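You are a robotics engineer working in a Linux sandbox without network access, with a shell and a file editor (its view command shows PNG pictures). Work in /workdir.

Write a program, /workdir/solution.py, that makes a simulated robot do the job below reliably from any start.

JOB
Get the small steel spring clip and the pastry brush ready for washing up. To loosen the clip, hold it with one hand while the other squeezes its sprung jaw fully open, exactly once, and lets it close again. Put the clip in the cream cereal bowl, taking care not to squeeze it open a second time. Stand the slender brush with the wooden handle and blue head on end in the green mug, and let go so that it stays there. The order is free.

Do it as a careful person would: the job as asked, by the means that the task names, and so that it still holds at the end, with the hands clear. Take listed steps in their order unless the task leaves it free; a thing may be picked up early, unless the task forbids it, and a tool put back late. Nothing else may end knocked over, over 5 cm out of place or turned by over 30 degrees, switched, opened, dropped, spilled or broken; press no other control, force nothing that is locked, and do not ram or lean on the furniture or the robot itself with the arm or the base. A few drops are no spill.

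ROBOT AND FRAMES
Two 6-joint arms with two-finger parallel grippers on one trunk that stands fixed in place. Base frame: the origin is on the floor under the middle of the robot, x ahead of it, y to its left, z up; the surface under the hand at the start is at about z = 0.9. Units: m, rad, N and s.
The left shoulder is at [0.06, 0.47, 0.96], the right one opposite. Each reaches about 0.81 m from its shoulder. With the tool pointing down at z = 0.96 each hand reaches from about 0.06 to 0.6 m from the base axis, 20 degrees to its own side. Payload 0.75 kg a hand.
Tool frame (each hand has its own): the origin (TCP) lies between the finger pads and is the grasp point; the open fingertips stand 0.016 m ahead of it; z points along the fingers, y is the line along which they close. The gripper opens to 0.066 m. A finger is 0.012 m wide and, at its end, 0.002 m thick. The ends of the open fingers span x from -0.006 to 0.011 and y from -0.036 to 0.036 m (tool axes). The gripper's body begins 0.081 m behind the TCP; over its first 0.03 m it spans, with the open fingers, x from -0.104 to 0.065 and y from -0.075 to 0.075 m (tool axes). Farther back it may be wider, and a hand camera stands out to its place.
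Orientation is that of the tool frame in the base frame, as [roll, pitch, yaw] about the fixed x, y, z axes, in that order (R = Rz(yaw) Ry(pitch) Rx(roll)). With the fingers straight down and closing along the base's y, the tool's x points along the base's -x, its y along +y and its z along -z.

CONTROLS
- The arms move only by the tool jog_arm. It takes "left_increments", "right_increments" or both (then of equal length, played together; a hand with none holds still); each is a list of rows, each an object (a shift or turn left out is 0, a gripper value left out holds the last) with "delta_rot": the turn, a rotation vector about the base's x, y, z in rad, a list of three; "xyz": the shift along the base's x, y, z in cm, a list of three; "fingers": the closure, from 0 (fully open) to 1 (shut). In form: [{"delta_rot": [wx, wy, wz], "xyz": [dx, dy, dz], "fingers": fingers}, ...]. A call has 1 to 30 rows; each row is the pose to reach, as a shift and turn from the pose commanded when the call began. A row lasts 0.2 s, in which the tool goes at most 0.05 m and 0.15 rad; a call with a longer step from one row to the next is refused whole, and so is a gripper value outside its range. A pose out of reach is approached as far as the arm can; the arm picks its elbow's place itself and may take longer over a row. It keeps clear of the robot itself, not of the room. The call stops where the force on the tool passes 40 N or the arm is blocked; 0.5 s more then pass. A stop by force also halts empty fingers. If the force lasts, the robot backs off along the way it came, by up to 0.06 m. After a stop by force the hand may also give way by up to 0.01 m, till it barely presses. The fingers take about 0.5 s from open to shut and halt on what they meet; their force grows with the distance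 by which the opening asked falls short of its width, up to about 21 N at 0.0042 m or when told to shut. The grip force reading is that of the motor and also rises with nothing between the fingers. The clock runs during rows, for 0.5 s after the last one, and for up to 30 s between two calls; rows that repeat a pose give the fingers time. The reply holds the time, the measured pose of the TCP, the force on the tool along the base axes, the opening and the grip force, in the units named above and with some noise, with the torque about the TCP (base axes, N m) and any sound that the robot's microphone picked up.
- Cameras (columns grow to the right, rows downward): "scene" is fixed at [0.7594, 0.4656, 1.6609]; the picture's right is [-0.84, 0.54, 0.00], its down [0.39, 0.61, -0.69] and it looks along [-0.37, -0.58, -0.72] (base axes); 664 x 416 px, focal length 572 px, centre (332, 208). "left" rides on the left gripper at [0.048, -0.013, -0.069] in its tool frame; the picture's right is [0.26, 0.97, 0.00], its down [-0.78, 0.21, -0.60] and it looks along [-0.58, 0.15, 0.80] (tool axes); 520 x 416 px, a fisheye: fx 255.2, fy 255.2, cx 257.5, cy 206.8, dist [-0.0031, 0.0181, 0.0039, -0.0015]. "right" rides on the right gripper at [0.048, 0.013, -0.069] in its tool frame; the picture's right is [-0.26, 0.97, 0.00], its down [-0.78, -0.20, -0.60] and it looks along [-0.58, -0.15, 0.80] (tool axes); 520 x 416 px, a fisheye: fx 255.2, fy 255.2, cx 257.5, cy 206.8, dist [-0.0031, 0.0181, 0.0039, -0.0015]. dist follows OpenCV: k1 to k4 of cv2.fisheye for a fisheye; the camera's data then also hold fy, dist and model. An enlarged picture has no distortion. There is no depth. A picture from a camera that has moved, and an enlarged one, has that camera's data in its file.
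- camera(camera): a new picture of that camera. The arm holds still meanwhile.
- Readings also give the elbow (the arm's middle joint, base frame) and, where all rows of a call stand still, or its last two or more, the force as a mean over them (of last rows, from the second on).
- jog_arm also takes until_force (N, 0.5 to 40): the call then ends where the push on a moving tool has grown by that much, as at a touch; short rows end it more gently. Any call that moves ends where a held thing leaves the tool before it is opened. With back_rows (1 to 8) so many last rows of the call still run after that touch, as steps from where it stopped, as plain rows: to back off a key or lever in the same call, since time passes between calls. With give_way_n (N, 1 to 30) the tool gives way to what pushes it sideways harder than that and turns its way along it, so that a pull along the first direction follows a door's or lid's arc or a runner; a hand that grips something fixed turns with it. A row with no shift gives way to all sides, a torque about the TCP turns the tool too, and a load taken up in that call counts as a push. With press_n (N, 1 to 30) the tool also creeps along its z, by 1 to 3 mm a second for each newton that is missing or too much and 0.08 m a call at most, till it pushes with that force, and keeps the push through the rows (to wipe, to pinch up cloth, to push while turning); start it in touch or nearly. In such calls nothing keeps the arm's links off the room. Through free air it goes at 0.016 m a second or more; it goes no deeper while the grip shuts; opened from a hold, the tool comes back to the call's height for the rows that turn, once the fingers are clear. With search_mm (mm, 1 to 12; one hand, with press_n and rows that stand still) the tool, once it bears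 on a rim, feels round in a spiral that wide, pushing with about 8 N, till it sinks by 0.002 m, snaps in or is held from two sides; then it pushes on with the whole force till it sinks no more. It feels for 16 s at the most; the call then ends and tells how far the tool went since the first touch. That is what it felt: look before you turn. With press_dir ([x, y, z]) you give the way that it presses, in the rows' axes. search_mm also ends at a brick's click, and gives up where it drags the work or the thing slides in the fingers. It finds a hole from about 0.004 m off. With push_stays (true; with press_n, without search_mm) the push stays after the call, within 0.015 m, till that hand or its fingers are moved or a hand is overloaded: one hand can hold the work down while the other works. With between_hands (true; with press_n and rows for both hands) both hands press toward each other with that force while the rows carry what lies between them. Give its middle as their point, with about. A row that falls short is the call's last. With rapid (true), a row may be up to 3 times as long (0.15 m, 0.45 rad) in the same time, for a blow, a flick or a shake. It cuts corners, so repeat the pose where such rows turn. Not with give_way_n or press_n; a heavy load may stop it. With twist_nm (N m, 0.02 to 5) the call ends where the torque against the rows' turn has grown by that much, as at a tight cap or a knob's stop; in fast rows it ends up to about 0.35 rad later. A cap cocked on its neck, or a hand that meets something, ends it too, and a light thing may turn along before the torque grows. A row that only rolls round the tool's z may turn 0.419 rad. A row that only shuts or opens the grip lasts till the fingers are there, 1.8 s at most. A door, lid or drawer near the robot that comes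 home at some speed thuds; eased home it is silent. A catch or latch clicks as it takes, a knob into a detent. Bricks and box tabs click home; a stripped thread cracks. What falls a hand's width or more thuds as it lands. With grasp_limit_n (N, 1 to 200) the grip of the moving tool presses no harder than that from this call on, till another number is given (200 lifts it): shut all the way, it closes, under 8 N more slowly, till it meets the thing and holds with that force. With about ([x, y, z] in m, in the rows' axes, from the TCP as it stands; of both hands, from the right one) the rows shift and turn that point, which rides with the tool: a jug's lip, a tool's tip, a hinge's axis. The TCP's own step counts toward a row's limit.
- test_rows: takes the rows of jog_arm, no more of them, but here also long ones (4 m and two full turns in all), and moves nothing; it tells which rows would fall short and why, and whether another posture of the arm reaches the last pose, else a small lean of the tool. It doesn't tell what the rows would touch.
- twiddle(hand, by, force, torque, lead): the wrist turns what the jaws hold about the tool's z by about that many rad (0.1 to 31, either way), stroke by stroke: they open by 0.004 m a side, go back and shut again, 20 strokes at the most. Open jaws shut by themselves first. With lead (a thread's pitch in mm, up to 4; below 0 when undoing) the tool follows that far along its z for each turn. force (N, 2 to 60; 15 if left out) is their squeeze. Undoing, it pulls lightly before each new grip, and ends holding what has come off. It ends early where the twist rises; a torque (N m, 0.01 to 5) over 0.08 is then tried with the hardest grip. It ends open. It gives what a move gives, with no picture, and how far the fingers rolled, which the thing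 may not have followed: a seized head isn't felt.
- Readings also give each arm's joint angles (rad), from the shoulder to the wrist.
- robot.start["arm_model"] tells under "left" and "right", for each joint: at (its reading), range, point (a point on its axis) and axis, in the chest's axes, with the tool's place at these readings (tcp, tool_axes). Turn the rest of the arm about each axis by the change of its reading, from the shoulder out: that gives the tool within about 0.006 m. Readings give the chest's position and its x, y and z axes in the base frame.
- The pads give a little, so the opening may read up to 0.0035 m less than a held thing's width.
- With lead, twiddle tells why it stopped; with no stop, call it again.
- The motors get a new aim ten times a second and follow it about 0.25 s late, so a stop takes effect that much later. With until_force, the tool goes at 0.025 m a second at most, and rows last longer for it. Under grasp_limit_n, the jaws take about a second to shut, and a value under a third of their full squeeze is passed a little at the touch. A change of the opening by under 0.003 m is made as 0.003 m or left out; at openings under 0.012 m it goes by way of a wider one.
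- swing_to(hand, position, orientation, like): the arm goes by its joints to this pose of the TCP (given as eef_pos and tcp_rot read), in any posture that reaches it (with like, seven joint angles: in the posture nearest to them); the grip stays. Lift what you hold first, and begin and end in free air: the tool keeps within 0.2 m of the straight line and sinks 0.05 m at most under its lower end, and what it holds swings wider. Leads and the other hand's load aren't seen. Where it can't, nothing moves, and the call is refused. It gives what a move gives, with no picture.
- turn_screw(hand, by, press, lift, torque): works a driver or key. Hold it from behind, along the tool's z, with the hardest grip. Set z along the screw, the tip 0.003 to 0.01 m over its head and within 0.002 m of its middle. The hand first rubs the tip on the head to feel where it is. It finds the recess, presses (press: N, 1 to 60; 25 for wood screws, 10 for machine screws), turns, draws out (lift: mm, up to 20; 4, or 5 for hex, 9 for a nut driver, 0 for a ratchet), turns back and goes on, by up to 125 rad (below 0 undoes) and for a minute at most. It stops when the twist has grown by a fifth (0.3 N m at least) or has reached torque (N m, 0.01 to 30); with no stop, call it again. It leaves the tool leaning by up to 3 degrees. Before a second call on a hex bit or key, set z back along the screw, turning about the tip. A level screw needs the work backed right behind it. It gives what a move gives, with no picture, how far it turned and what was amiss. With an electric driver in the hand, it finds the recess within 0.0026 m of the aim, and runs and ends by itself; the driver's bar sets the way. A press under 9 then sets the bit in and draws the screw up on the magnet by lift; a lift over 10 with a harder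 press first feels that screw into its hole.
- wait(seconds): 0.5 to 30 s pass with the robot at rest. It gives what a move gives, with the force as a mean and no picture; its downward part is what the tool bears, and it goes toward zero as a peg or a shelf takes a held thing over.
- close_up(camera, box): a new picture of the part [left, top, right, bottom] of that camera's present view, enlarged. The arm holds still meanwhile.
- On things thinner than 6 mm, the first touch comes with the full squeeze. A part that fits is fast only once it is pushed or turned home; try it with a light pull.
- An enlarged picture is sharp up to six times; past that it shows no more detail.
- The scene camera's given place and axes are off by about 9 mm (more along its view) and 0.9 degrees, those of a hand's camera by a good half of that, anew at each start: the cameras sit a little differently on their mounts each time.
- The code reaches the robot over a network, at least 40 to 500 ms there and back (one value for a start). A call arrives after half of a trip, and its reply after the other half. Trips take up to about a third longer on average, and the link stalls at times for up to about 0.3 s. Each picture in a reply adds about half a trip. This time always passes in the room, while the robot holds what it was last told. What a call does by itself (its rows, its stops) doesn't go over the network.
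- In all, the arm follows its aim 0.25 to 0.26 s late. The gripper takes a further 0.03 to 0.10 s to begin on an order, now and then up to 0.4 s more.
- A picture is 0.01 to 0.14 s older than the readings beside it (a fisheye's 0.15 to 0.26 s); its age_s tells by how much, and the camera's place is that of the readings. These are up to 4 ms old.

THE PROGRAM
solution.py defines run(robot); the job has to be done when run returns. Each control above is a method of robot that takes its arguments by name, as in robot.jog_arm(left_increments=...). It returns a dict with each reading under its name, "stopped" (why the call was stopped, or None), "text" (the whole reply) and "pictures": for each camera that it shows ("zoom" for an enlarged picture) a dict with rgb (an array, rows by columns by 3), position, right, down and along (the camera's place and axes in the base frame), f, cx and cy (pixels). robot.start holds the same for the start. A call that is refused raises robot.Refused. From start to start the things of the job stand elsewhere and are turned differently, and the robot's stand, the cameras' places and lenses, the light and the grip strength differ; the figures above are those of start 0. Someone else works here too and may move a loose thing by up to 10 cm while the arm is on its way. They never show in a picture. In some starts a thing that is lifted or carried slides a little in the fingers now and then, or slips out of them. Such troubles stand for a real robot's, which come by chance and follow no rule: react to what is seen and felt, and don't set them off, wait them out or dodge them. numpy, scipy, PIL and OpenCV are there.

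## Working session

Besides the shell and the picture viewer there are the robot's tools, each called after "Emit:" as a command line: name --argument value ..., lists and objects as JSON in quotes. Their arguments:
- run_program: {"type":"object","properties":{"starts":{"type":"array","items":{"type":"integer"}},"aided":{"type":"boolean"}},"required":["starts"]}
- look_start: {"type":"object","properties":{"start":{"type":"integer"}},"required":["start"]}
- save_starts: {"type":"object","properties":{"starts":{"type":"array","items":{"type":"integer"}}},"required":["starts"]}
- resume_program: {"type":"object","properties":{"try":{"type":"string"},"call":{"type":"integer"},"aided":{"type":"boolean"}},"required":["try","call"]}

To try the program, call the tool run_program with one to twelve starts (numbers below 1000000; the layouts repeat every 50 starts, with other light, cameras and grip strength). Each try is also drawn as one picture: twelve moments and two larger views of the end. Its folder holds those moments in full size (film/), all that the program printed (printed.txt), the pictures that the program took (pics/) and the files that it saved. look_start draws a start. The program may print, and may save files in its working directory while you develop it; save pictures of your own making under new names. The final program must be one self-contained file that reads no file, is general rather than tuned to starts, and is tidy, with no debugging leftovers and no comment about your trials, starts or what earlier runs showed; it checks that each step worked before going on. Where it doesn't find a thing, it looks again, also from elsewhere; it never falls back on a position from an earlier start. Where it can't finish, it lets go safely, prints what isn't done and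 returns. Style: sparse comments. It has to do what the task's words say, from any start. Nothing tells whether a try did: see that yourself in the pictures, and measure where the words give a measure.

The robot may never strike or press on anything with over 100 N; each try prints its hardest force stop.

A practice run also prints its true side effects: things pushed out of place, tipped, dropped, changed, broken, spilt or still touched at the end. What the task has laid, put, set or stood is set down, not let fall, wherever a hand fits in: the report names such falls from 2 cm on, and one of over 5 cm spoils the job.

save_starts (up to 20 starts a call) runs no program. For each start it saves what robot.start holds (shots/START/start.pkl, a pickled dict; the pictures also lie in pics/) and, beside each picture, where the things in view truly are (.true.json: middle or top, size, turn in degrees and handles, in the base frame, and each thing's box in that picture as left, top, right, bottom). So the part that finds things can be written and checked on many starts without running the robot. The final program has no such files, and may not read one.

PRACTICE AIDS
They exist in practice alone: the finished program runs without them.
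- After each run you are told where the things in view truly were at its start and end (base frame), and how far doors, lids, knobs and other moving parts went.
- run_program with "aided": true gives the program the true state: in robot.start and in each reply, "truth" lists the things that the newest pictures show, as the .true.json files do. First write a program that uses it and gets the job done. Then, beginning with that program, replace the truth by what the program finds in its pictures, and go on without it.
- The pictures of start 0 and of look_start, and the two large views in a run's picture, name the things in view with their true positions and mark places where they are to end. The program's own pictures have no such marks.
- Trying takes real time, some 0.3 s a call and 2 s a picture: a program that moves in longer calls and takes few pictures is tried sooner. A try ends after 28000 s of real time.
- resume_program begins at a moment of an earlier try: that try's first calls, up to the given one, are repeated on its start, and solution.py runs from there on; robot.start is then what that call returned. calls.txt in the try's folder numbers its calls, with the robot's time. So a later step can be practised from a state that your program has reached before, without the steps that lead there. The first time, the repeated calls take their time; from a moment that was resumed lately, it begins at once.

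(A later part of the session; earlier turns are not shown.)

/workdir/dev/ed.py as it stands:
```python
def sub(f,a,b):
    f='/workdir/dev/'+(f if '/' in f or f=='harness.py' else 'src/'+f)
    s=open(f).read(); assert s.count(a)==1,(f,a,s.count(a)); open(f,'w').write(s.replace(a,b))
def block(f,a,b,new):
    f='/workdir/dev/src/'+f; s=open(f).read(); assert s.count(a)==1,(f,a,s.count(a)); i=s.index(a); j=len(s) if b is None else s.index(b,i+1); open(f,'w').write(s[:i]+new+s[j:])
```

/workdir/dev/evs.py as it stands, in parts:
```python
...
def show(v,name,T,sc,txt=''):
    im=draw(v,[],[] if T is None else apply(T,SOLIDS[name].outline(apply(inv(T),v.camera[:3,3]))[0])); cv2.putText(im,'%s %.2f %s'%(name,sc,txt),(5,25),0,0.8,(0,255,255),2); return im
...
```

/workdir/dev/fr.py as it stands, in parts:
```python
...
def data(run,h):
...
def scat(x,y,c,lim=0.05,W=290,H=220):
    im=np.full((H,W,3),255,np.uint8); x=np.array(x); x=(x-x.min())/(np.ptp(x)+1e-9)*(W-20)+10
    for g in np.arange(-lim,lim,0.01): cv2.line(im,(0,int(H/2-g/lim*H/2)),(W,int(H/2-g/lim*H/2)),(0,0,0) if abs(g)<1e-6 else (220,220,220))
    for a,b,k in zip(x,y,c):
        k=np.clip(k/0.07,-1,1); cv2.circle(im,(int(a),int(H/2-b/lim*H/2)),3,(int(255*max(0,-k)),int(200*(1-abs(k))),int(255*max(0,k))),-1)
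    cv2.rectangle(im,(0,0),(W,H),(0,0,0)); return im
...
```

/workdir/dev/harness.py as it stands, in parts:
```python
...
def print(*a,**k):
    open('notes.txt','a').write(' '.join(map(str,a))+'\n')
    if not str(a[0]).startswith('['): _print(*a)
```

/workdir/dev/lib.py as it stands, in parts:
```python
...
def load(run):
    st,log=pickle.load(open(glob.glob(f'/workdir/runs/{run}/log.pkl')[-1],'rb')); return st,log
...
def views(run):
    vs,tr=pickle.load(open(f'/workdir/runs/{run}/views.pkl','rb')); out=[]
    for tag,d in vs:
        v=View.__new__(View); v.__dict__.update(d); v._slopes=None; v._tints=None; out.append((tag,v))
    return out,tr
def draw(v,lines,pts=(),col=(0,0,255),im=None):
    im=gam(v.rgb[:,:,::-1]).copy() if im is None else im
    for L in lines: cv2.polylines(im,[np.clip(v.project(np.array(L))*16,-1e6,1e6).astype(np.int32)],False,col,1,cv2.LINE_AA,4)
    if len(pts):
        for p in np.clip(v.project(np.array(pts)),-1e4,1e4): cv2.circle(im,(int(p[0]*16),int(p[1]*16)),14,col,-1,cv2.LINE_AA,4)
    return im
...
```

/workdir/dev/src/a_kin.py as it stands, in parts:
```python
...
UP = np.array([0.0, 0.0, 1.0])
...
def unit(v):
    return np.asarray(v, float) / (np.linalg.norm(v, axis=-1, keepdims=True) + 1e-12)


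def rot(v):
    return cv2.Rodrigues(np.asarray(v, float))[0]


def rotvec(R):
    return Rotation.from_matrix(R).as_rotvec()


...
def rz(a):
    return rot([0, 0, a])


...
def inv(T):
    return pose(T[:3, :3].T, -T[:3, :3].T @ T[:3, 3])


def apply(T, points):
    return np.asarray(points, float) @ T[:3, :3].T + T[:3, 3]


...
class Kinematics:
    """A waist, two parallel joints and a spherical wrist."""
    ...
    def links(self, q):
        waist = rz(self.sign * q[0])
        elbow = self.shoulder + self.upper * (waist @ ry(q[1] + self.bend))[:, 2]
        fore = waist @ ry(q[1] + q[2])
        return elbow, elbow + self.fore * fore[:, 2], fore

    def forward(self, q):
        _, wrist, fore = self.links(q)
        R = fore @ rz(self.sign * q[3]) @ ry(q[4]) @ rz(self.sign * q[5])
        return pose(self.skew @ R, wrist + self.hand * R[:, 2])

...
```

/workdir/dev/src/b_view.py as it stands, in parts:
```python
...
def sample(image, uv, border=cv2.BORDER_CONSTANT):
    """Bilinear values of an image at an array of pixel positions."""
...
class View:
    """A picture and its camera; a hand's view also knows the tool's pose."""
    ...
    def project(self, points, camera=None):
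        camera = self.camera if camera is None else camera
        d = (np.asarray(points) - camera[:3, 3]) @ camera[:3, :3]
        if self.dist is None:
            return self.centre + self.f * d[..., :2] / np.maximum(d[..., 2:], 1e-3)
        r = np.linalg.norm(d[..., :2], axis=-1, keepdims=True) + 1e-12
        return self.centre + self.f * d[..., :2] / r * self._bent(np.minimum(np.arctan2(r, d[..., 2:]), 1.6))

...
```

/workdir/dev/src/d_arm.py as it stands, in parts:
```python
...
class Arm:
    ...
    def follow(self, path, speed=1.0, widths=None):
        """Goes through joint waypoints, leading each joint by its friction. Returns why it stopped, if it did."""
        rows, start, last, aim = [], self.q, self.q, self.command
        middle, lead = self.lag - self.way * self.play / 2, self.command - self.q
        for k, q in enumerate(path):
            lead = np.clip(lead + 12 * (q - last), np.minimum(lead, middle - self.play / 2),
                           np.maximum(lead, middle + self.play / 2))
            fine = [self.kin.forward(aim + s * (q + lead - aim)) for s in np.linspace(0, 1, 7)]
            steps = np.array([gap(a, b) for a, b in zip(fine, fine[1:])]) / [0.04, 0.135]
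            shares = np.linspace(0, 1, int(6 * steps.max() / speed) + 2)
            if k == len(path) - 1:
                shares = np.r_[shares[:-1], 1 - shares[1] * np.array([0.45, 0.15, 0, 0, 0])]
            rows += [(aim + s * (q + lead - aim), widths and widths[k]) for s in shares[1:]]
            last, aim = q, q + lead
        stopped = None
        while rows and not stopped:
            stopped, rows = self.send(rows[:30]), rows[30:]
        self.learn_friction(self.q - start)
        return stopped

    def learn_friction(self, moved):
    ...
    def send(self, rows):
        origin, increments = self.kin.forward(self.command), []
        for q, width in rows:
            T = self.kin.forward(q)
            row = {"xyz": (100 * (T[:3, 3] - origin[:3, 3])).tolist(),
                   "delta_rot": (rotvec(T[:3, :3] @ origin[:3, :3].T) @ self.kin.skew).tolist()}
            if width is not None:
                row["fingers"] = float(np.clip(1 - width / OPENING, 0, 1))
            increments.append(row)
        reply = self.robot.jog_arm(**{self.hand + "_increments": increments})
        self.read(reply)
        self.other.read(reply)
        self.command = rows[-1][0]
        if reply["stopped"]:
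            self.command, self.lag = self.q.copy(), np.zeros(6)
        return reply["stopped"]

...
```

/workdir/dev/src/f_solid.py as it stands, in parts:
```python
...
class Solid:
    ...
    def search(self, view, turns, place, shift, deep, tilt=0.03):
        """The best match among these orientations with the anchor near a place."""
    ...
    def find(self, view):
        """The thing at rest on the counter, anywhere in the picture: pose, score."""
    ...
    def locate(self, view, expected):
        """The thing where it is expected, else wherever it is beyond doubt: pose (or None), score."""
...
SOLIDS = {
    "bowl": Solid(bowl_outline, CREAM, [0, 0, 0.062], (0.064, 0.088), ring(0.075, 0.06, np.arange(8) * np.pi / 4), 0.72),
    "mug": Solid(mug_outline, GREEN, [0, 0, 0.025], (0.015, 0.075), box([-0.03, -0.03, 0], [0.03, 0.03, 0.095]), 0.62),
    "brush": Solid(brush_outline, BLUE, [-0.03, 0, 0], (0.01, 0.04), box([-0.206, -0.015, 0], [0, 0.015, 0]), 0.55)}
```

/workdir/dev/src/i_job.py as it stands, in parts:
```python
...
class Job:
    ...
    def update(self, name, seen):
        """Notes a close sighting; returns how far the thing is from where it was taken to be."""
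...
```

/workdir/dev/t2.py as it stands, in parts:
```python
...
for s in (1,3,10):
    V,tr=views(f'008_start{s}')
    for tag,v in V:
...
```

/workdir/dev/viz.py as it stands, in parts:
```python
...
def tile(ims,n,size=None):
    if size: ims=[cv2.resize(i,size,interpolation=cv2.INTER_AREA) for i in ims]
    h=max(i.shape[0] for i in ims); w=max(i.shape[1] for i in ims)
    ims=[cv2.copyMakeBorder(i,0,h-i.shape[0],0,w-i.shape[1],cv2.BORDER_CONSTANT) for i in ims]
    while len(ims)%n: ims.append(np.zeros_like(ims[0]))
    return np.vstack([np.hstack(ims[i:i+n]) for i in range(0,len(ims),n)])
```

View /workdir/dev/v.png

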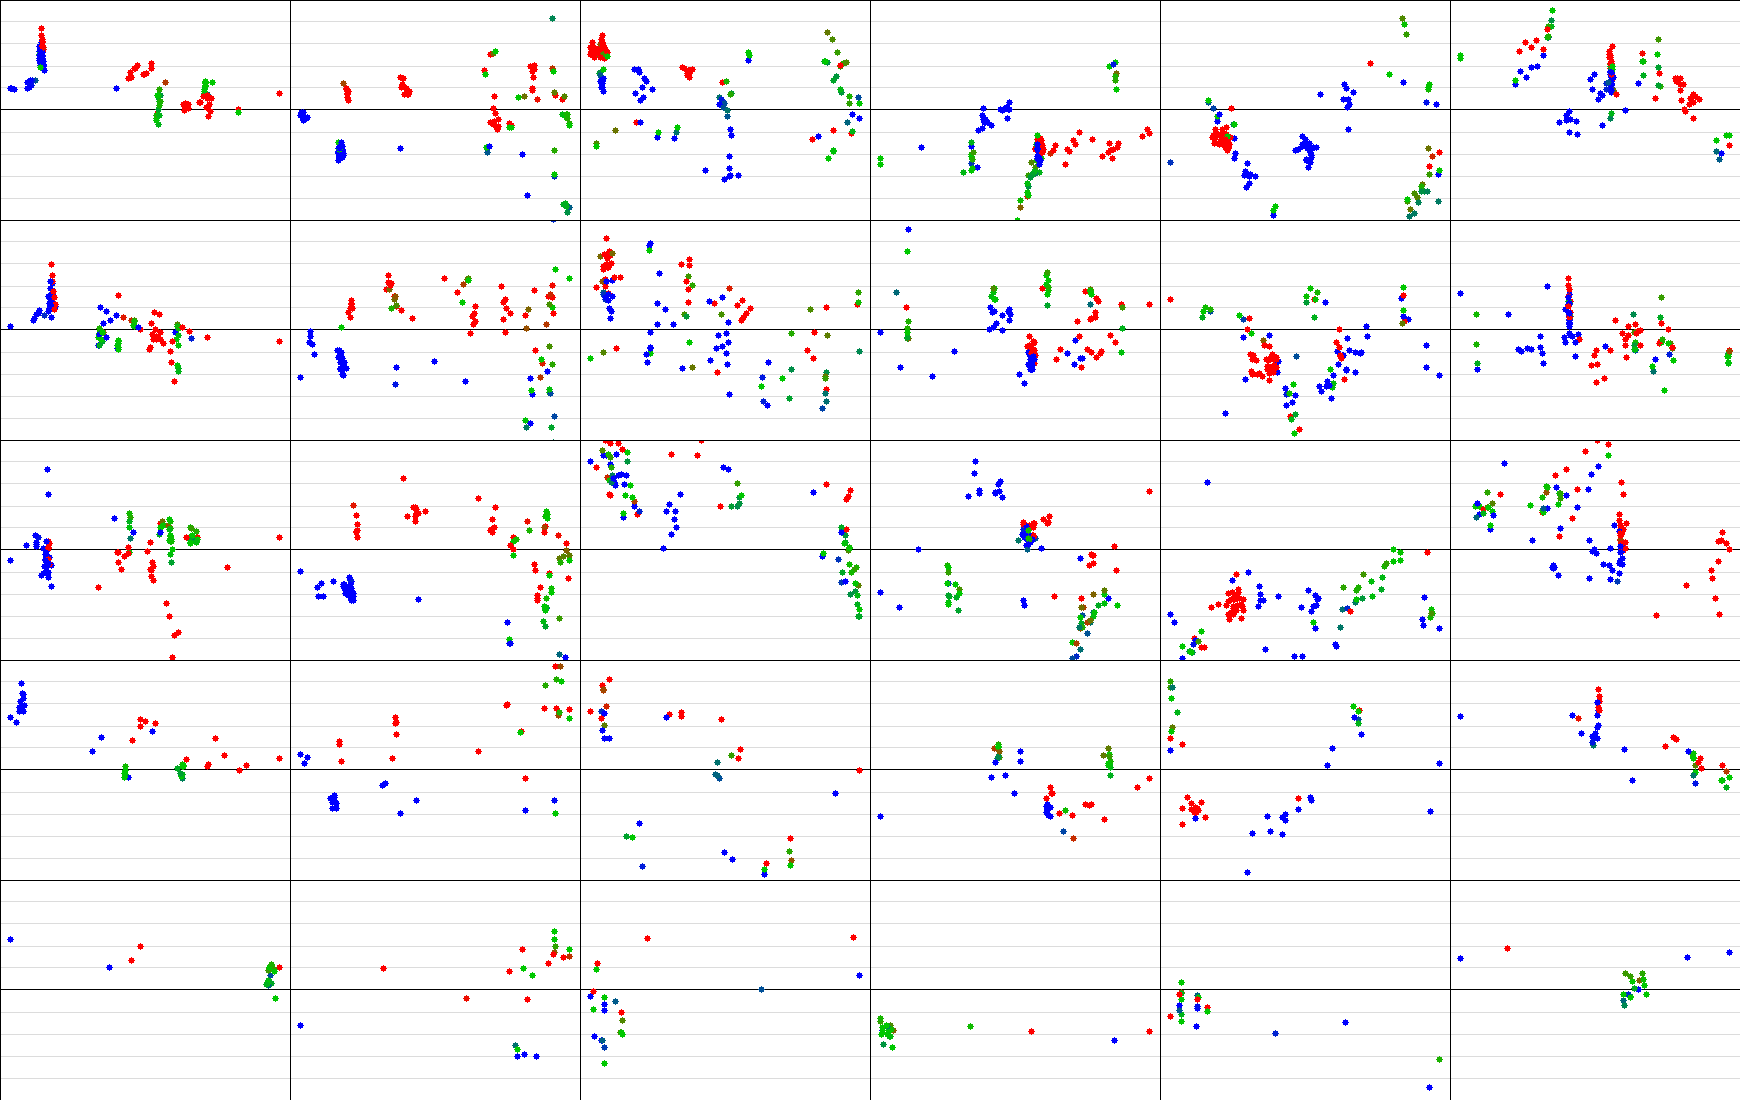

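```bash
cd /workdir/dev; cat > t.py <<'E'
from fr import *
np.set_printoptions(precision=1,suppress=True,linewidth=200)
for run,h in (('009_start0','right'),('009_start8','right')):
    st,log=load(run); K=Kinematics(st['arm_model'][h],np.array(st['chest position'])); n=0
    for d in data(run,h):
        A,B=K.forward(d['q']+d['lag']),K.forward(d['q']); r=log[d['i']-1][2]
        if abs(B[1,3])>0.42 and n<22:
            n+=1
            print(d['i'],r['time'],1e3*(A-B)[:3,3],1e3*rotvec(A[:3,:3]@B[:3,:3].T),np.sign(d['last']),1e3*d['lag'],r[h+'_force'],1e3*(r[h+'_eef_pos']-B[:3,3]))
E
python t.py
```

```text
5 17.9 [-2.9  1.  -0.1] [-14.6 -20.5   0.9] [-1. -1. -1. -1.  1. -1.] [ 20.  -20.9  16.4 -17.5 -15.6  12. ] [2.0, 1.7, -7.2] [ 0.3 -0.1 -0.1]
53 144.6 [-3.9  2.8 -4.5] [-14.   -6.5  -7.7] [-1. -1.  1.  1.  1.  1.] [ 28.3 -21.   32.1 -17.3 -17.5  28.9] [10.1, 2.2, 8.2] [0.1 0.3 0. ]
102 270.0 [-4.4  1.4 -4. ] [-16.   -1.5   0.8] [-1. -1.  1.  1.  1. -1.] [ 22.9 -18.8  28.6 -18.  -10.9  14.6] [8.8, 1.8, 7.6] [ 0.2 -0.1 -0.2]
108 284.6 [-4.2  1.7 -3.6] [-13.2  -3.1  -5. ] [-1. -1.  1. -1.  1.  1.] [ 22.  -18.6  26.7 -15.6 -11.1  20.8] [10.3, 0.5, 8.3] [-0.  -0.1 -0.1]
114 298.3 [ 2.7  2.2 -4.4] [-13.7   2.9   0.7] [-1.  1. -1.  1.  1. -1.] [ 21.2   5.9  10.2 -14.7 -13.5  14.7] [-8.3, 1.0, -12.0] [ 0.2 -0.1  0.5]
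120 317.8 [-4.2  2.1 -4.1] [-15.   -0.6   1.4] [-1. -1.  1.  1.  1. -1.] [ 24.9 -17.7  27.7 -17.1 -11.1  16.2] [10.5, 1.8, 8.7] [ 0.1  0.1 -0.3]
126 332.5 [-4.3  1.8 -4.7] [-18.1  -7.6  -0.4] [ 1. -1.  1. -1.  1.  1.] [ 27.5 -22.9  33.8 -21.3 -18.3  19.1] [9.9, 0.4, 9.6] [ 0.4 -0.1 -0.1]
135 353.1 [-3.1  2.  -0. ] [-17.1 -20.9  -2.3] [-1. -1. -1. -1.  1.  1.] [ 27.1 -21.8  16.9 -21.  -16.1  20.7] [2.4, 1.5, -7.6] [ 0.1  0.  -0.1]
141 366.1 [ 2.9  2.5 -5.6] [-15.6   5.7   0.5] [-1.  1. -1.  1.  1. -1.] [ 23.9   7.1  13.7 -16.7 -15.4  16.9] [-8.8, 1.5, -12.3] [-0.1 -0.2 -0. ]
147 385.1 [-4.   2.3 -3.3] [-16.2  -4.6   8.3] [-1. -1.  1.  1.  1. -1.] [ 26.5 -18.6  25.8 -18.5 -12.   10.2] [10.4, -1.1, 9.0] [ 0.4 -0.   0.5]
153 400.0 [-3.4  2.7 -3.9] [-17.   -6.9  -1.8] [ 1. -1.  1. -1.  1.  1.] [ 30.6 -18.8  27.9 -20.2 -16.3  23.9] [10.0, -0.6, 8.2] [ 0.3 -0.2  0.1]
162 419.5 [-3.6  2.6 -3.1] [-18.2  -7.7  -2.6] [-1. -1.  1. -1.  1.  1.] [ 30.9 -18.7  25.3 -21.3 -14.3  25. ] [8.4, 1.2, 3.8] [0.1 0.  0.2]
168 432.5 [ 2.7  2.5 -5.2] [-16.8   6.3   1. ] [-1.  1. -1.  1.  1. -1.] [ 25.2   7.1  12.2 -17.9 -13.4  17.3] [-8.7, 1.2, -11.9] [-0.1 -0.4  0.2]
175 456.6 [-3.4  1.8 -4. ] [-14.6  -3.4  -2.1] [-1. -1.  1.  1.  1.  1.] [ 23.3 -16.9  26.9 -17.  -13.7  18.6] [9.8, 1.1, 9.1] [ 0.  -0.3  0. ]
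176 457.6 [-2.8  2.3 -3.9] [-14.6  -3.4  -0.1] [0. 0. 0. 0. 0. 0.] [ 25.3 -14.9  24.9 -17.  -13.7  18.6] [10.3, -0.1, 8.8] [ 0.2  0.1 -0.2]
182 472.4 [-3.9  2.6 -3.4] [-21.4  -4.8  -2.6] [ 1. -1.  1. -1.  1.  1.] [ 33.9 -18.1  25.4 -24.8 -12.2  26.7] [10.8, -1.8, 7.7] [0.3 0.1 0.2]
191 491.0 [-2.9  0.7 -3.7] [-16.4  -4.6  -1. ] [-1. -1.  1. -1.  1.  1.] [ 19.8 -15.7  24.8 -18.7 -13.4  13.3] [9.7, 2.4, 6.0] [-0.1  0.   0.3]
197 503.9 [ 2.8  1.8 -4.9] [-16.1   7.    1.6] [-1.  1. -1.  1.  1. -1.] [ 21.1   8.2  10.3 -17.  -11.7  13.1] [-8.1, 1.1, -10.8] [-0.2  0.1 -0.2]
203 525.2 [-4.3  1.8 -2.9] [-12.2  -2.6   6.4] [-1. -1.  1.  1.  1. -1.] [ 20.4 -17.8  23.9 -13.8  -8.7   8.2] [11.1, 1.9, 9.2] [ 0.1 -0.4 -0.2]
209 540.3 [-3.7  3.2 -4.1] [-18.2  -7.5  -1.4] [ 1. -1.  1. -1.  1.  1.] [ 33.9 -20.   29.3 -21.6 -17.   26.6] [11.5, -0.9, 7.6] [0.  0.  0.3]
218 559.9 [-3.1  1.5 -3.2] [-19.3  -6.5  -4.5] [-1. -1.  1. -1.  1.  1.] [ 26.3 -16.8  24.2 -22.1 -13.6  22. ] [10.5, 0.1, 8.1] [ 0.2 -0.3 -0.2]
224 572.6 [ 2.5  2.6 -5.5] [-16.6   7.7   7.2] [-1.  1. -1.  1.  1. -1.] [ 25.5   7.5  12.8 -17.6 -12.7  11.6] [-8.2, 1.8, -9.9] [ 0.3 -0.3  0.1]
5 17.1 [-3.4  3.5 -5. ] [-19.5  -7.4  -2.8] [-1. -1.  1. -1.  1.  1.] [ 36.4 -19.8  33.2 -22.8 -19.6  30.5] [9.1, 1.4, 6.0] [-0.1  0.   0.4]
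54 149.3 [-4.   0.5 -2.8] [-21.2  -6.9 -10.3] [-1. -1.  1. -1.  1.  1.] [ 25.  -19.1  24.8 -25.4 -11.3  25.4] [11.5, 1.6, 8.1] [0.2 0.1 0.2]
107 304.6 [ -1.9  -0.3 -12.2] [  6.5   8.8 -13.8] [-1. -1.  1. -1.  1.  1.] [ -7.1 -16.9  56.8   7.2 -31.7   9.3] [9.9, 1.6, 8.0] [ 0.1 -0.3 -0.1]
133 366.1 [-2.7  0.9 -6.9] [10.2 -8.3 -8.9] [-1. -1. -1.  1.  1.  1.] [ -3.4 -22.9  43.1   9.5 -29.3   8.5] [2.8, 1.9, -8.4] [0.1 0.1 0.4]
138 382.5 [-1.7 -1.8 -7.9] [ 10.2  -2.6 -13.2] [-1. -1. -1. -1.  1.  1.] [-16.8 -18.5  43.   10.6 -27.9  -0.1] [2.8, 1.2, -8.2] [ 0.  -0.4 -0.2]
158 425.8 [-2.6 -0.3 -6.7] [ 2.3 -6.6 -6.4] [-1. -1. -1. -1.  1. -1.] [ -2.7 -20.9  40.2   0.8 -26.4   0.8] [3.7, 2.0, -7.6] [-0.2  0.3  0. ]
164 442.8 [-1.7  0.3 -8.8] [  9.2  -0.9 -13.2] [-1. -1.  1. -1.  1.  1.] [ -6.4 -17.5  45.3   9.2 -29.4   9.7] [6.2, 2.1, 0.8] [ 0.  -0.1 -0.1]
170 464.9 [  4.3   0.3 -11.3] [ 4.8 17.3 -4.4] [-1.  1. -1.  1.  1. -1.] [ -4.   11.5  30.7   5.4 -25.1   1. ] [-8.7, 2.2, -12.4] [ 0.2 -0.2 -0.5]
176 483.8 [ -3.9   1.  -11.2] [10.2 13.4 -2.8] [-1. -1.  1.  1.  1. -1.] [ -4.5 -17.4  52.2  11.  -21.9   1.1] [10.5, 2.2, 9.4] [ 0.  -0.2  0.3]
182 498.9 [ -3.    1.6 -10.7] [ 5.8  5.2 -6.7] [ 1. -1.  1. -1.  1.  1.] [  3.  -19.4  52.9   5.8 -28.9  11.3] [10.0, -1.3, 5.5] [0.1 0.1 0.1]
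191 518.9 [-1.8 -0.4 -5.7] [ 6.  -1.7 -9.4] [-1. -1.  1. -1.  1.  1.] [ -6.5 -14.3  31.6   5.8 -19.4   4.4] [2.2, 2.4, -8.2] [-0.1  0.2  0. ]
197 534.4 [  4.9   2.2 -11.8] [ 9.7 22.3 -5.9] [-1.  1. -1.  1.  1. -1.] [  0.5  15.8  29.2  10.  -23.4   8.5] [-8.9, 2.6, -12.1] [0.3 0.1 0.2]
203 553.7 [ -2.6   0.3 -10.5] [ 6.5  8.5 -4.2] [-1. -1.  1.  1.  1. -1.] [ -4.4 -15.7  48.6   6.5 -24.6   0.4] [10.6, 2.1, 9.0] [ 0.3 -0.6 -0.1]
209 570.6 [-4.4  1.  -9.3] [ 2.5  7.6 -9.9] [ 1. -1.  1. -1.  1.  1.] [  3.6 -20.6  48.5   2.  -20.9  13.6] [10.7, 1.6, 8.4] [ 0.2 -0.  -0.1]
218 588.7 [-4.  -0.2 -7.3] [ 7.9 -1.2 -9.7] [-1. -1.  1. -1.  1.  1.] [ -6.9 -22.8  43.6   7.7 -22.6   4.7] [3.9, 1.9, -4.4] [ 0.  -0.3  0.4]
224 604.5 [-0.9  0.5 -7.9] [10.5 -0.8 -7.3] [-1. -1. -1.  1.  1.  1.] [ -6.9 -13.7  39.   10.6 -26.7   3.4] [0.3, 0.6, -6.4] [ 0.3  0.2 -0.1]
230 623.3 [ -2.6   0.  -12.3] [ 9.5 11.9 -0.6] [-1. -1.  1.  1.  1. -1.] [ -9.2 -15.9  55.2  10.5 -27.3  -6.7] [11.3, 2.8, 8.1] [ 0.2 -0.1 -0.1]
236 637.7 [ -2.7   1.6 -10.7] [ 7.9  7.5 -8.2] [ 1. -1.  1. -1.  1.  1.] [  0.8 -17.6  51.6   7.9 -27.3  11.2] [11.0, -1.1, 9.1] [ 0.2 -0.1  0.3]
245 656.4 [-2.4  1.5 -7.1] [  4.6   1.7 -11.9] [-1. -1.  1. -1.  1.  1.] [  3.7 -15.7  37.5   3.6 -21.2  15.9] [6.0, 1.5, -2.2] [ 0.1 -0.3 -0.4]
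251 669.2 [  2.8  -0.  -13.4] [11.6 20.3 -3.8] [-1.  1. -1.  1.  1. -1.] [-10.6   5.7  43.2  12.  -28.4  -4.9] [-8.0, 2.1, -11.1] [ 0.2 -0.   0.1]
257 688.0 [ -3.8   0.2 -11.5] [ 5.5 10.2 -0.2] [-1. -1.  1.  1.  1. -1.] [ -4.2 -20.   55.7   5.9 -25.5  -3.7] [11.3, 2.8, 7.9] [-0.1  0.3 -0.2]
263 703.2 [ -3.5  -0.2 -10.3] [  4.6  10.8 -10.1] [ 1. -1.  1. -1.  1.  1.] [ -4.4 -17.7  50.    4.8 -22.    6.7] [10.3, -0.4, 9.4] [-0.  -0.4  0.1]
```

```bash
cd /workdir/dev; cat > t.py <<'E'
from fr import *
np.set_printoptions(precision=3,suppress=True,linewidth=200)
ims=[]
for run,h in [('009_start0','right'),('009_start8','left'),('009_start8','right'),('009_start13','left'),('010_start21','right')]:
    st,log=load(run); K=Kinematics(st['arm_model'][h],np.array(st['chest position'])); D=data(run,h); TT=[]
    for d in D:
        r=log[d['i']-1][2]; q=d['q']; e,w,fore=K.links(q); T=K.forward(q); F=np.array(r.get(h+'_mean force',r[h+'_force'])); M=np.array(r[h+'_torque']); p=T[:3,3]
        ax=[K.sign*UP,fore[:,1],fore[:,1]]; at=[K.shoulder,K.shoulder,e]
        TT.append([a@(M+np.cross(p-c,F)) for a,c in zip(ax,at)])
    TT=np.array(TT)
    for j in range(3):
        ims.append(scat([d['arms']@np.array([[1,.6,.3],[1,.6,.3],[0,1,.5]][j]) for d in D],TT[:,j]/100,[d['last'][j] for d in D]))
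        ims.append(scat([d['lag'][j] for d in D],TT[:,j]/100,[d['last'][j] for d in D]))
cv2.imwrite('v.png',tile(ims,6))
E
python t.py
```

```text
(no output)
```

View /workdir/dev/v.png

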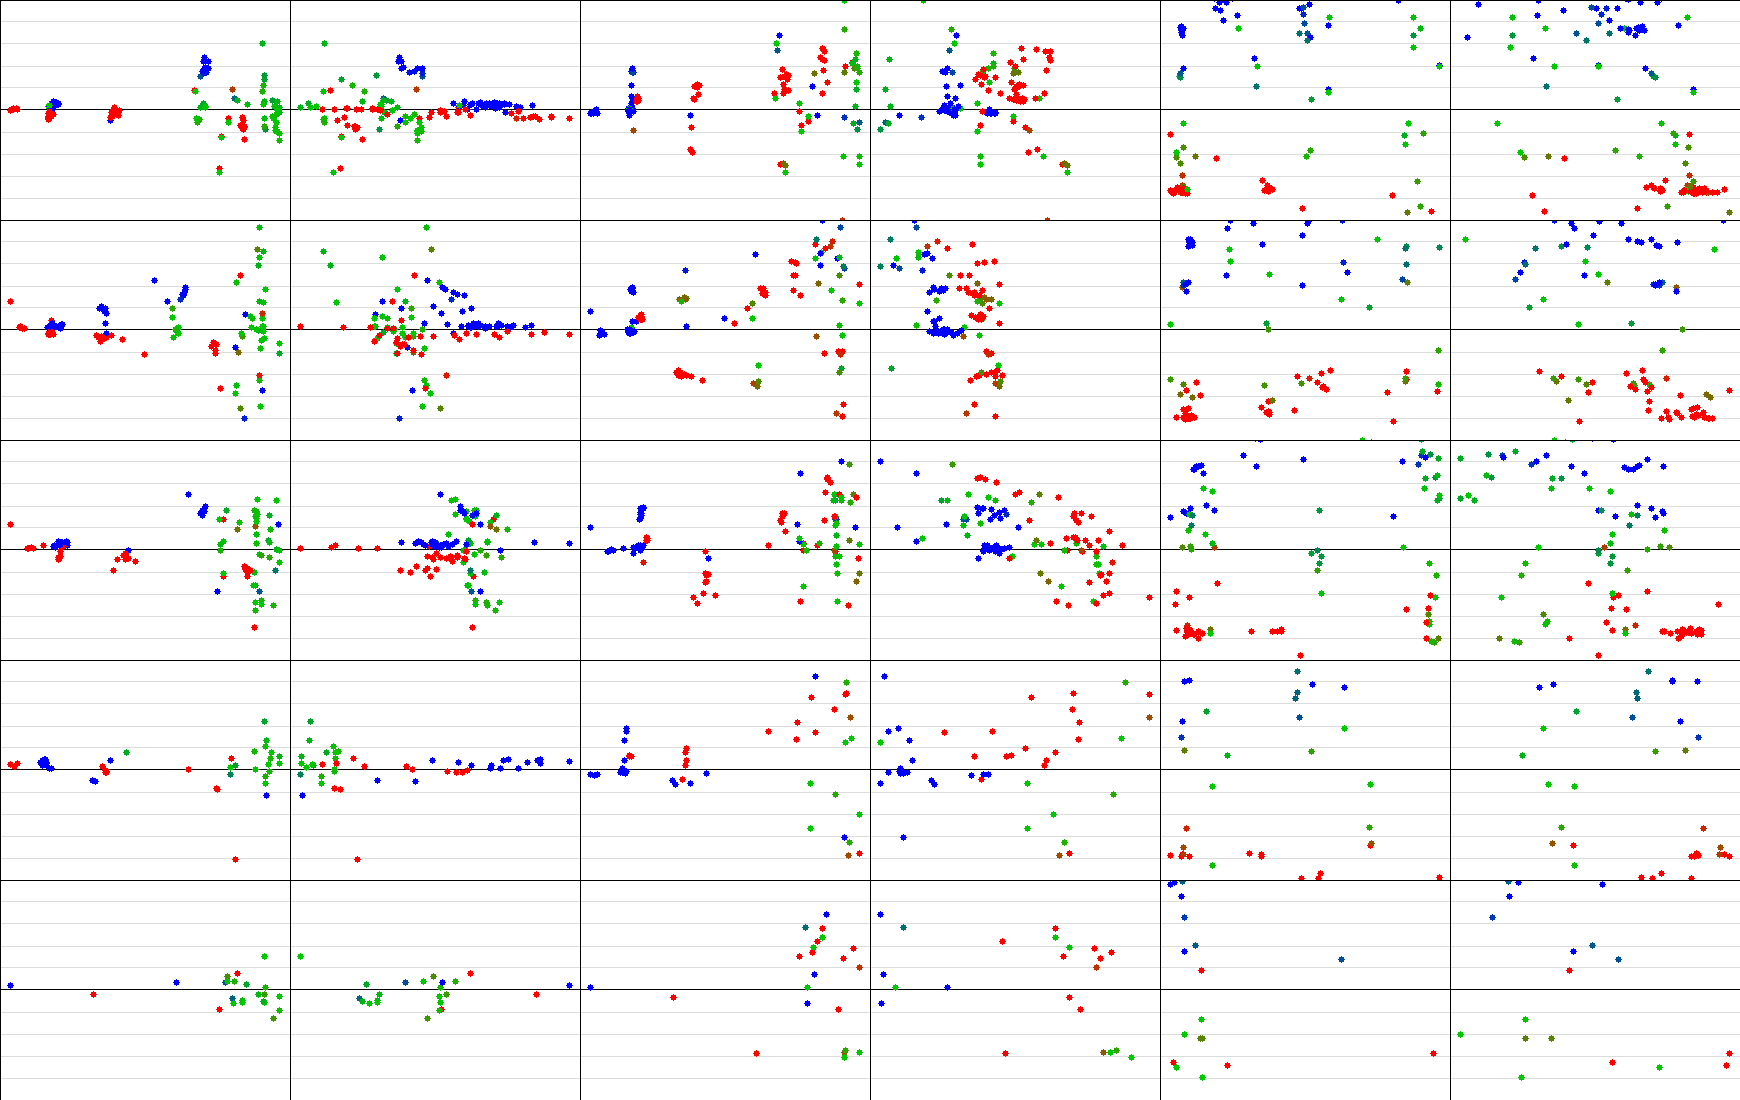

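```bash
cd /workdir/dev; python - <<'E'
from ed import *
sub('d_arm.py','''        self.learn_friction(self.q - start)
        return stopped
''','''        turned = np.ptp([start, *path], axis=0) > np.abs(last - start) + 0.004
        self.learn_friction(np.where(turned, 0.0, self.q - start))
        self.way = np.where(turned, np.sign(lead - middle), self.way)
        self.lag = np.where(turned, self.command - self.q + middle - lead + self.way * self.play / 2, self.lag)
        if stopped:
            self.lag, self.way = np.zeros(6), np.zeros(6)
        return stopped
''')
sub('d_arm.py','''            self.command, self.lag = self.q.copy(), np.zeros(6)
''','''            self.command, self.lag, self.way = self.q.copy(), np.zeros(6), np.zeros(6)
''')
E
cat > ob.py <<'E'
from evs import *
def obs(pattern):
    for f in sorted(glob.glob(f'/workdir/runs/{pattern}/obs.pkl')):
        for o in pickle.load(open(f,'rb')):
            for k,d in list(o['views'].items()):
                v=View.__new__(View); v.__dict__.update(d); v._slopes=None; v._tints=None; o[k]=v
            m=o['m']; c=np.array(m['centre'])-0.018*rz(np.radians(m['yaw']))[:,0]; c[2]=0.9; o['true']=o['b']['centre']-c; o['s']=f.split('start')[1].split('/')[0]
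            yield o
if __name__=='__main__':
    ims=[]
    for o in obs('010*'):
        R={}
        for k in ('wide','zm'): R['m',k]=SOLIDS['mug'].locate(o[k],o['M'])
        so=SOLIDS['brush']
        for k in ('wide','zb'):
            v=o[k]; R['b',k]=so.search(v,[rot(a*v.camera[:3,2])@o['B'][:3,:3] for a in np.linspace(-.35,.35,11)],apply(o['B'],so.anchor),0.05,0.015,0.06)
        cam=o['wide'].camera[:3,3]; mid=lambda k:apply(R['b',k][0],[-0.103,0,0]); mm=lambda k:apply(R['m',k][0],[0,0,0.047])
        rb,rm=unit(mid('zb')-cam),unit(mm('zm')-cam); sol=np.linalg.lstsq(np.c_[rb,-rm],o['true']-[0,0,0.047],rcond=None)[0]
        print(o['s'],'err wide',1e3*(mid('wide')-mm('wide')+[0,0,0.047]-o['true']),'zoom',1e3*(mid('zb')-mm('zm')+[0,0,0.047]-o['true']),'db',np.array([1e3*np.linalg.norm(x-cam) for x in (mid('wide'),mid('zb'),apply(o['B'],[-0.103,0,0]),o['b']['centre'])]).round(),'dm',np.array([1e3*np.linalg.norm(x-cam) for x in (mm('wide'),mm('zm'),o['b']['centre']-o['true']+[0,0,0.047])]).round(),np.degrees(rotvec(R['b','zb'][0][:3,:3]@o['B'][:3,:3].T)))
        ims+=[show(o['zm'],'mug',*R['m','zm'],o['s']),show(o['zb'],'brush',*R['b','zb'])]
        if len(ims)%5==4: ims.append(draw(o['own'],[]))
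    cv2.imwrite('v.png',tile([cv2.resize(i,None,fx=360/max(i.shape),fy=360/max(i.shape),interpolation=cv2.INTER_AREA) for i in ims],5))
E
python ob.py
```

```text
13 err wide [-10.6  10.5  10.4] zoom [-5.21  4.04  1.48] db [284. 280. 288. 292.] dm [388. 371. 372.] [ 6.4   3.7  -6.17]
13 err wide [0.98 4.37 4.26] zoom [ 1.32 -4.03 -3.11] db [222. 223. 218. 218.] dm [313. 302. 298.] [ 3.03 -0.81 -1.24]
2 err wide [-6.7  14.77  6.76] zoom [-1.62  7.22 -3.96] db [292. 290. 303. 302.] dm [372. 356. 364.] [ 2.53 -2.33  1.53]
2 err wide [-0.81 14.92  6.08] zoom [ 0.24  6.97 -2.01] db [218. 217. 235. 230.] dm [302. 290. 295.] [ 3.61 -3.12 -4.3 ]
26 err wide [-16.08  23.43  13.81] zoom [-5.73 10.42 -1.36] db [290. 289. 300. 300.] dm [373. 349. 358.] [0.11 1.07 6.34]
26 err wide [-0.58 -3.7   1.4 ] zoom [-1.16 -1.52 -3.27] db [222. 214. 224. 222.] dm [281. 273. 294.] [-0.83 -2.67 -1.67]
31 err wide [-0.06 -3.88  0.23] zoom [-10.91   7.08  -1.01] db [304. 273. 290. 281.] dm [392. 374. 377.] [ 0.48  2.2  -5.63]
31 err wide [ 3.28 14.29  7.67] zoom [ 3.11  5.74 -0.47] db [212. 210. 227. 218.] dm [311. 297. 296.] [-0.    1.46 -9.05]
42 err wide [-14.04  14.54  12.21] zoom [-7.36  4.74 -1.34] db [294. 291. 298. 306.] dm [380. 360. 366.] [-0.03  3.47 -6.28]
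42 err wide [-2.51 20.59  9.24] zoom [-2.74 10.   -0.19] db [225. 225. 226. 230.] dm [317. 303. 303.] [-3.6  -0.73 -6.78]
```

View /workdir/dev/v.png

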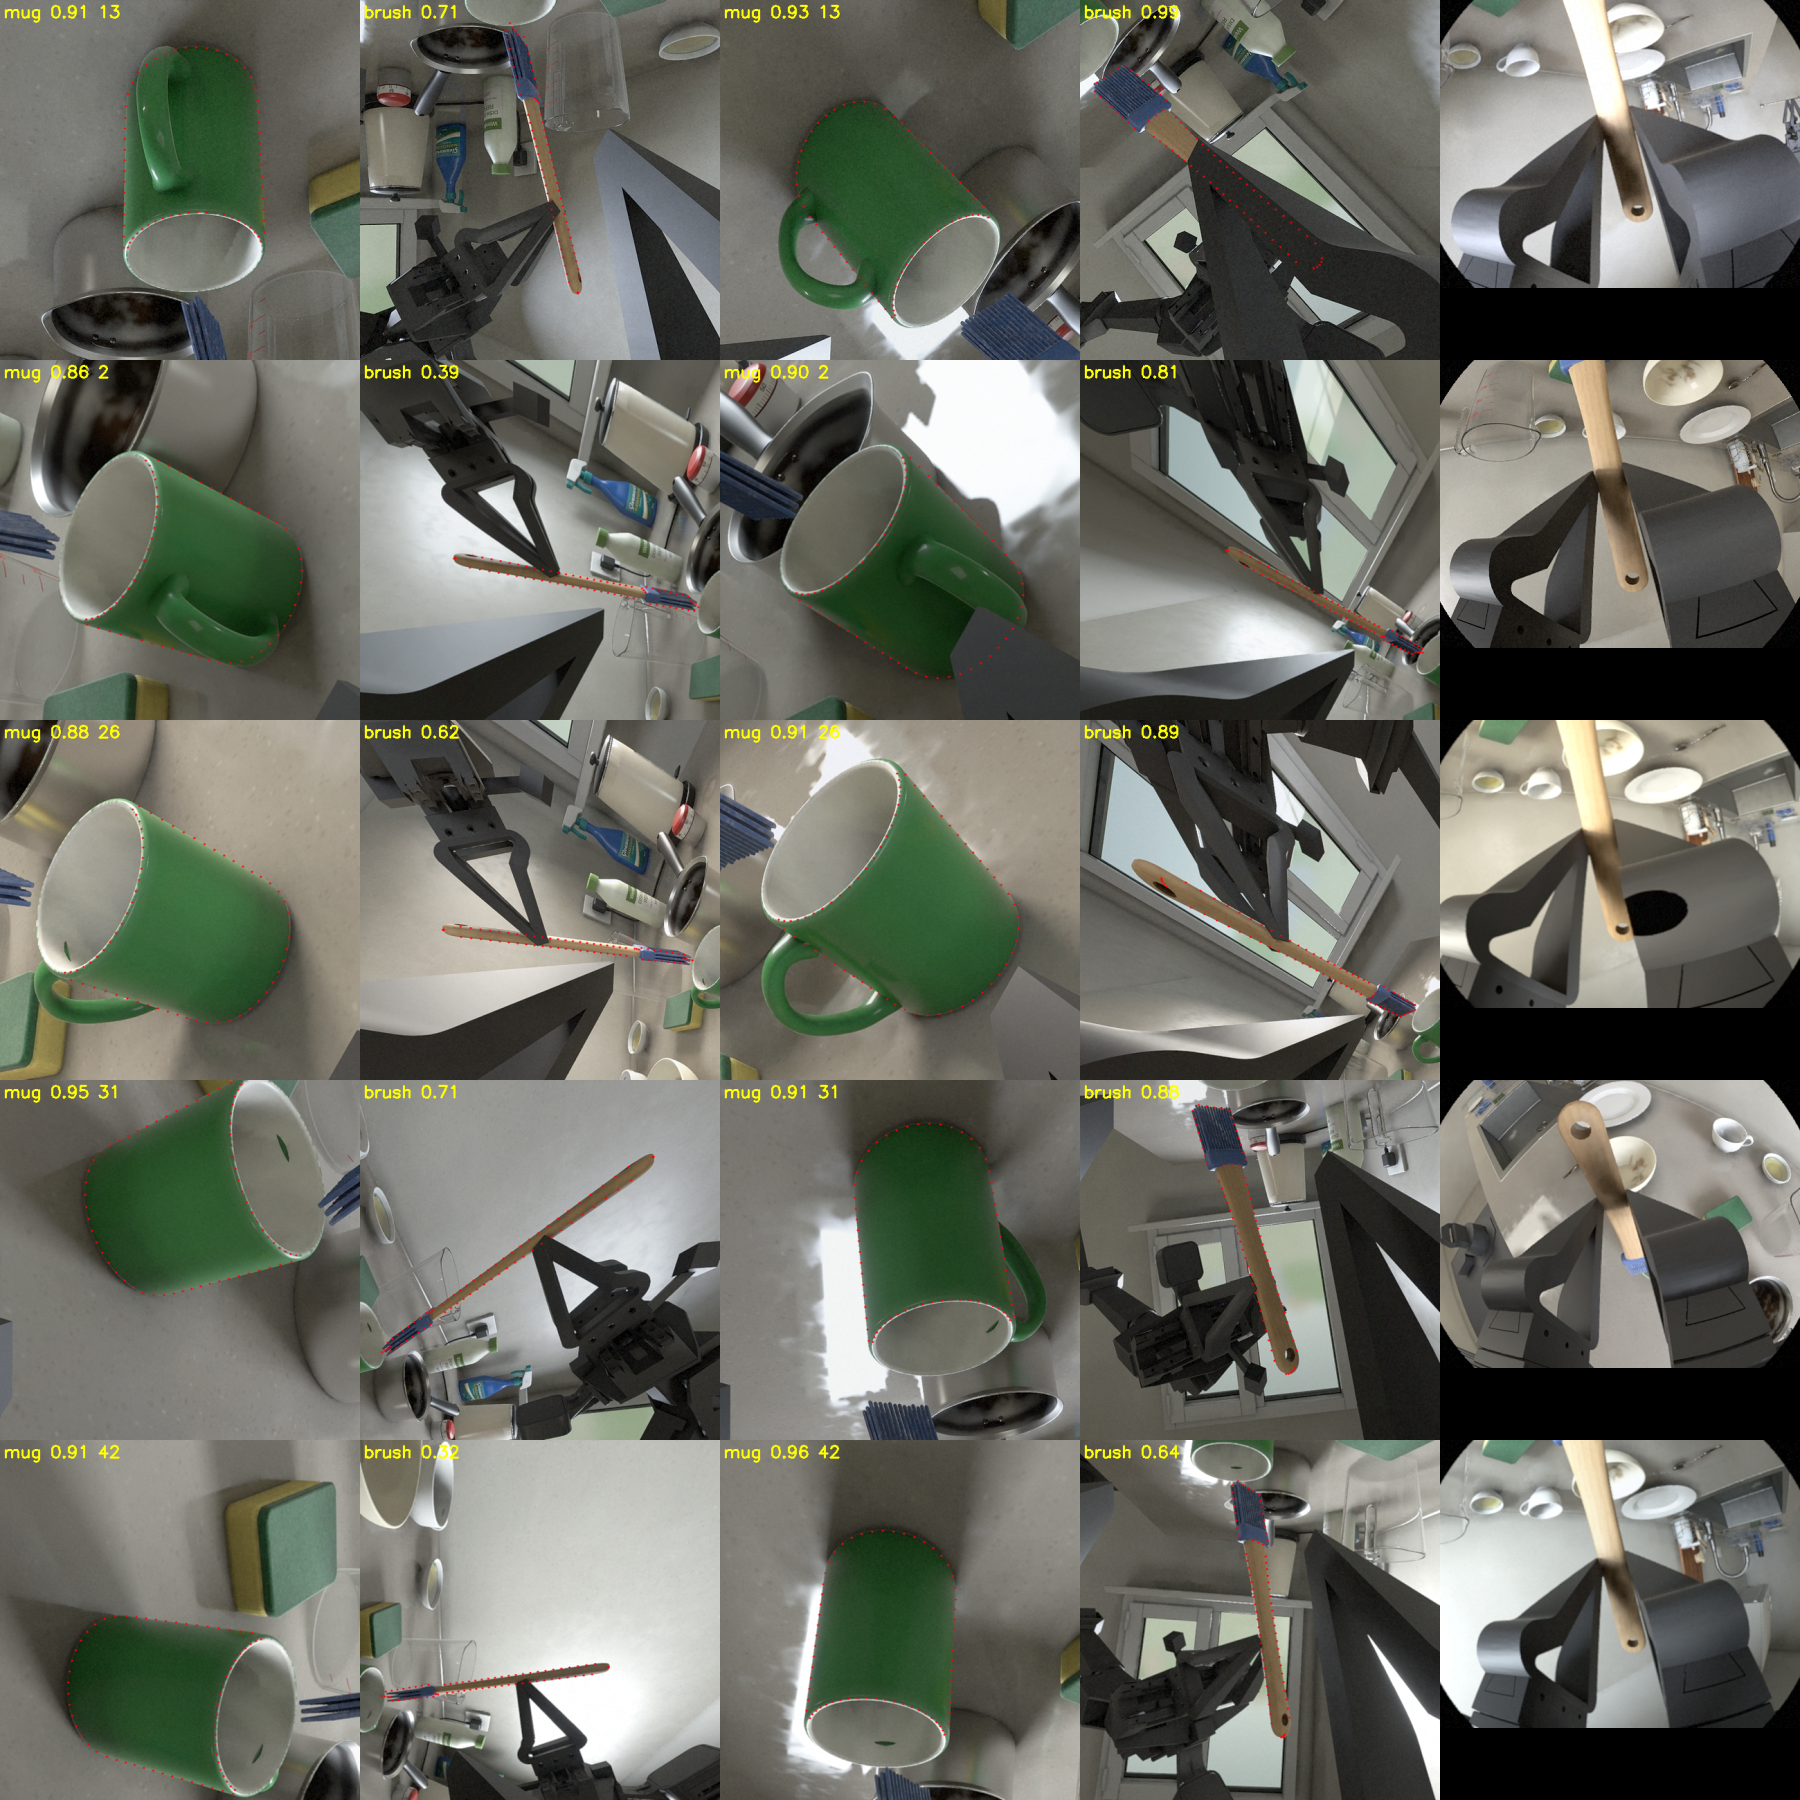

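```bash
cd /workdir/dev; cat > t.py <<'E'
from ob import *
so=SOLIDS['brush']; ims=[]
def strip(v,T):
    e=apply(inv(T),v.camera[:3,3]); side=unit(np.cross([1.,0,0],e))
    x,y=np.meshgrid(np.arange(-0.215,0.01,0.00025),np.arange(-0.022,0.022,0.00025))
    P=x[...,None]*[1.,0,0]+y[...,None]*side
    im=gam(sample(v.rgb,v.project(apply(T,P)))[:,:,::-1],0.55).copy()
    pts=so.outline(e)[0]; n=np.cross([1.,0,0],side); pts=e+(pts-e)*(-(e@n)/((pts-e)@n))[:,None]
    for p in pts: cv2.circle(im,(int((p[0]+0.215)*4000),int((p@side+0.022)*4000)),1,(0,0,255),-1)
    cv2.putText(im,str(e.round(2)),(5,15),0,0.5,(0,255,255),1); return im
for o in obs('010*'):
    v=o['zb']; T,s=so.search(v,[rot(a*v.camera[:3,2])@o['B'][:3,:3] for a in np.linspace(-.35,.35,11)],apply(o['B'],so.anchor),0.05,0.015,0.015); ims.append(strip(v,T))
for s in (1,3,10):
    V,tr=views(f'008_start{s}')
    for tag,v in V:
        if 'brush' in tag and len(ims)<18: T,sc=so.find(v); ims.append(strip(v,T))
cv2.imwrite('v.png',tile(ims,2))
E
python t.py
```

```text
(no output)
```

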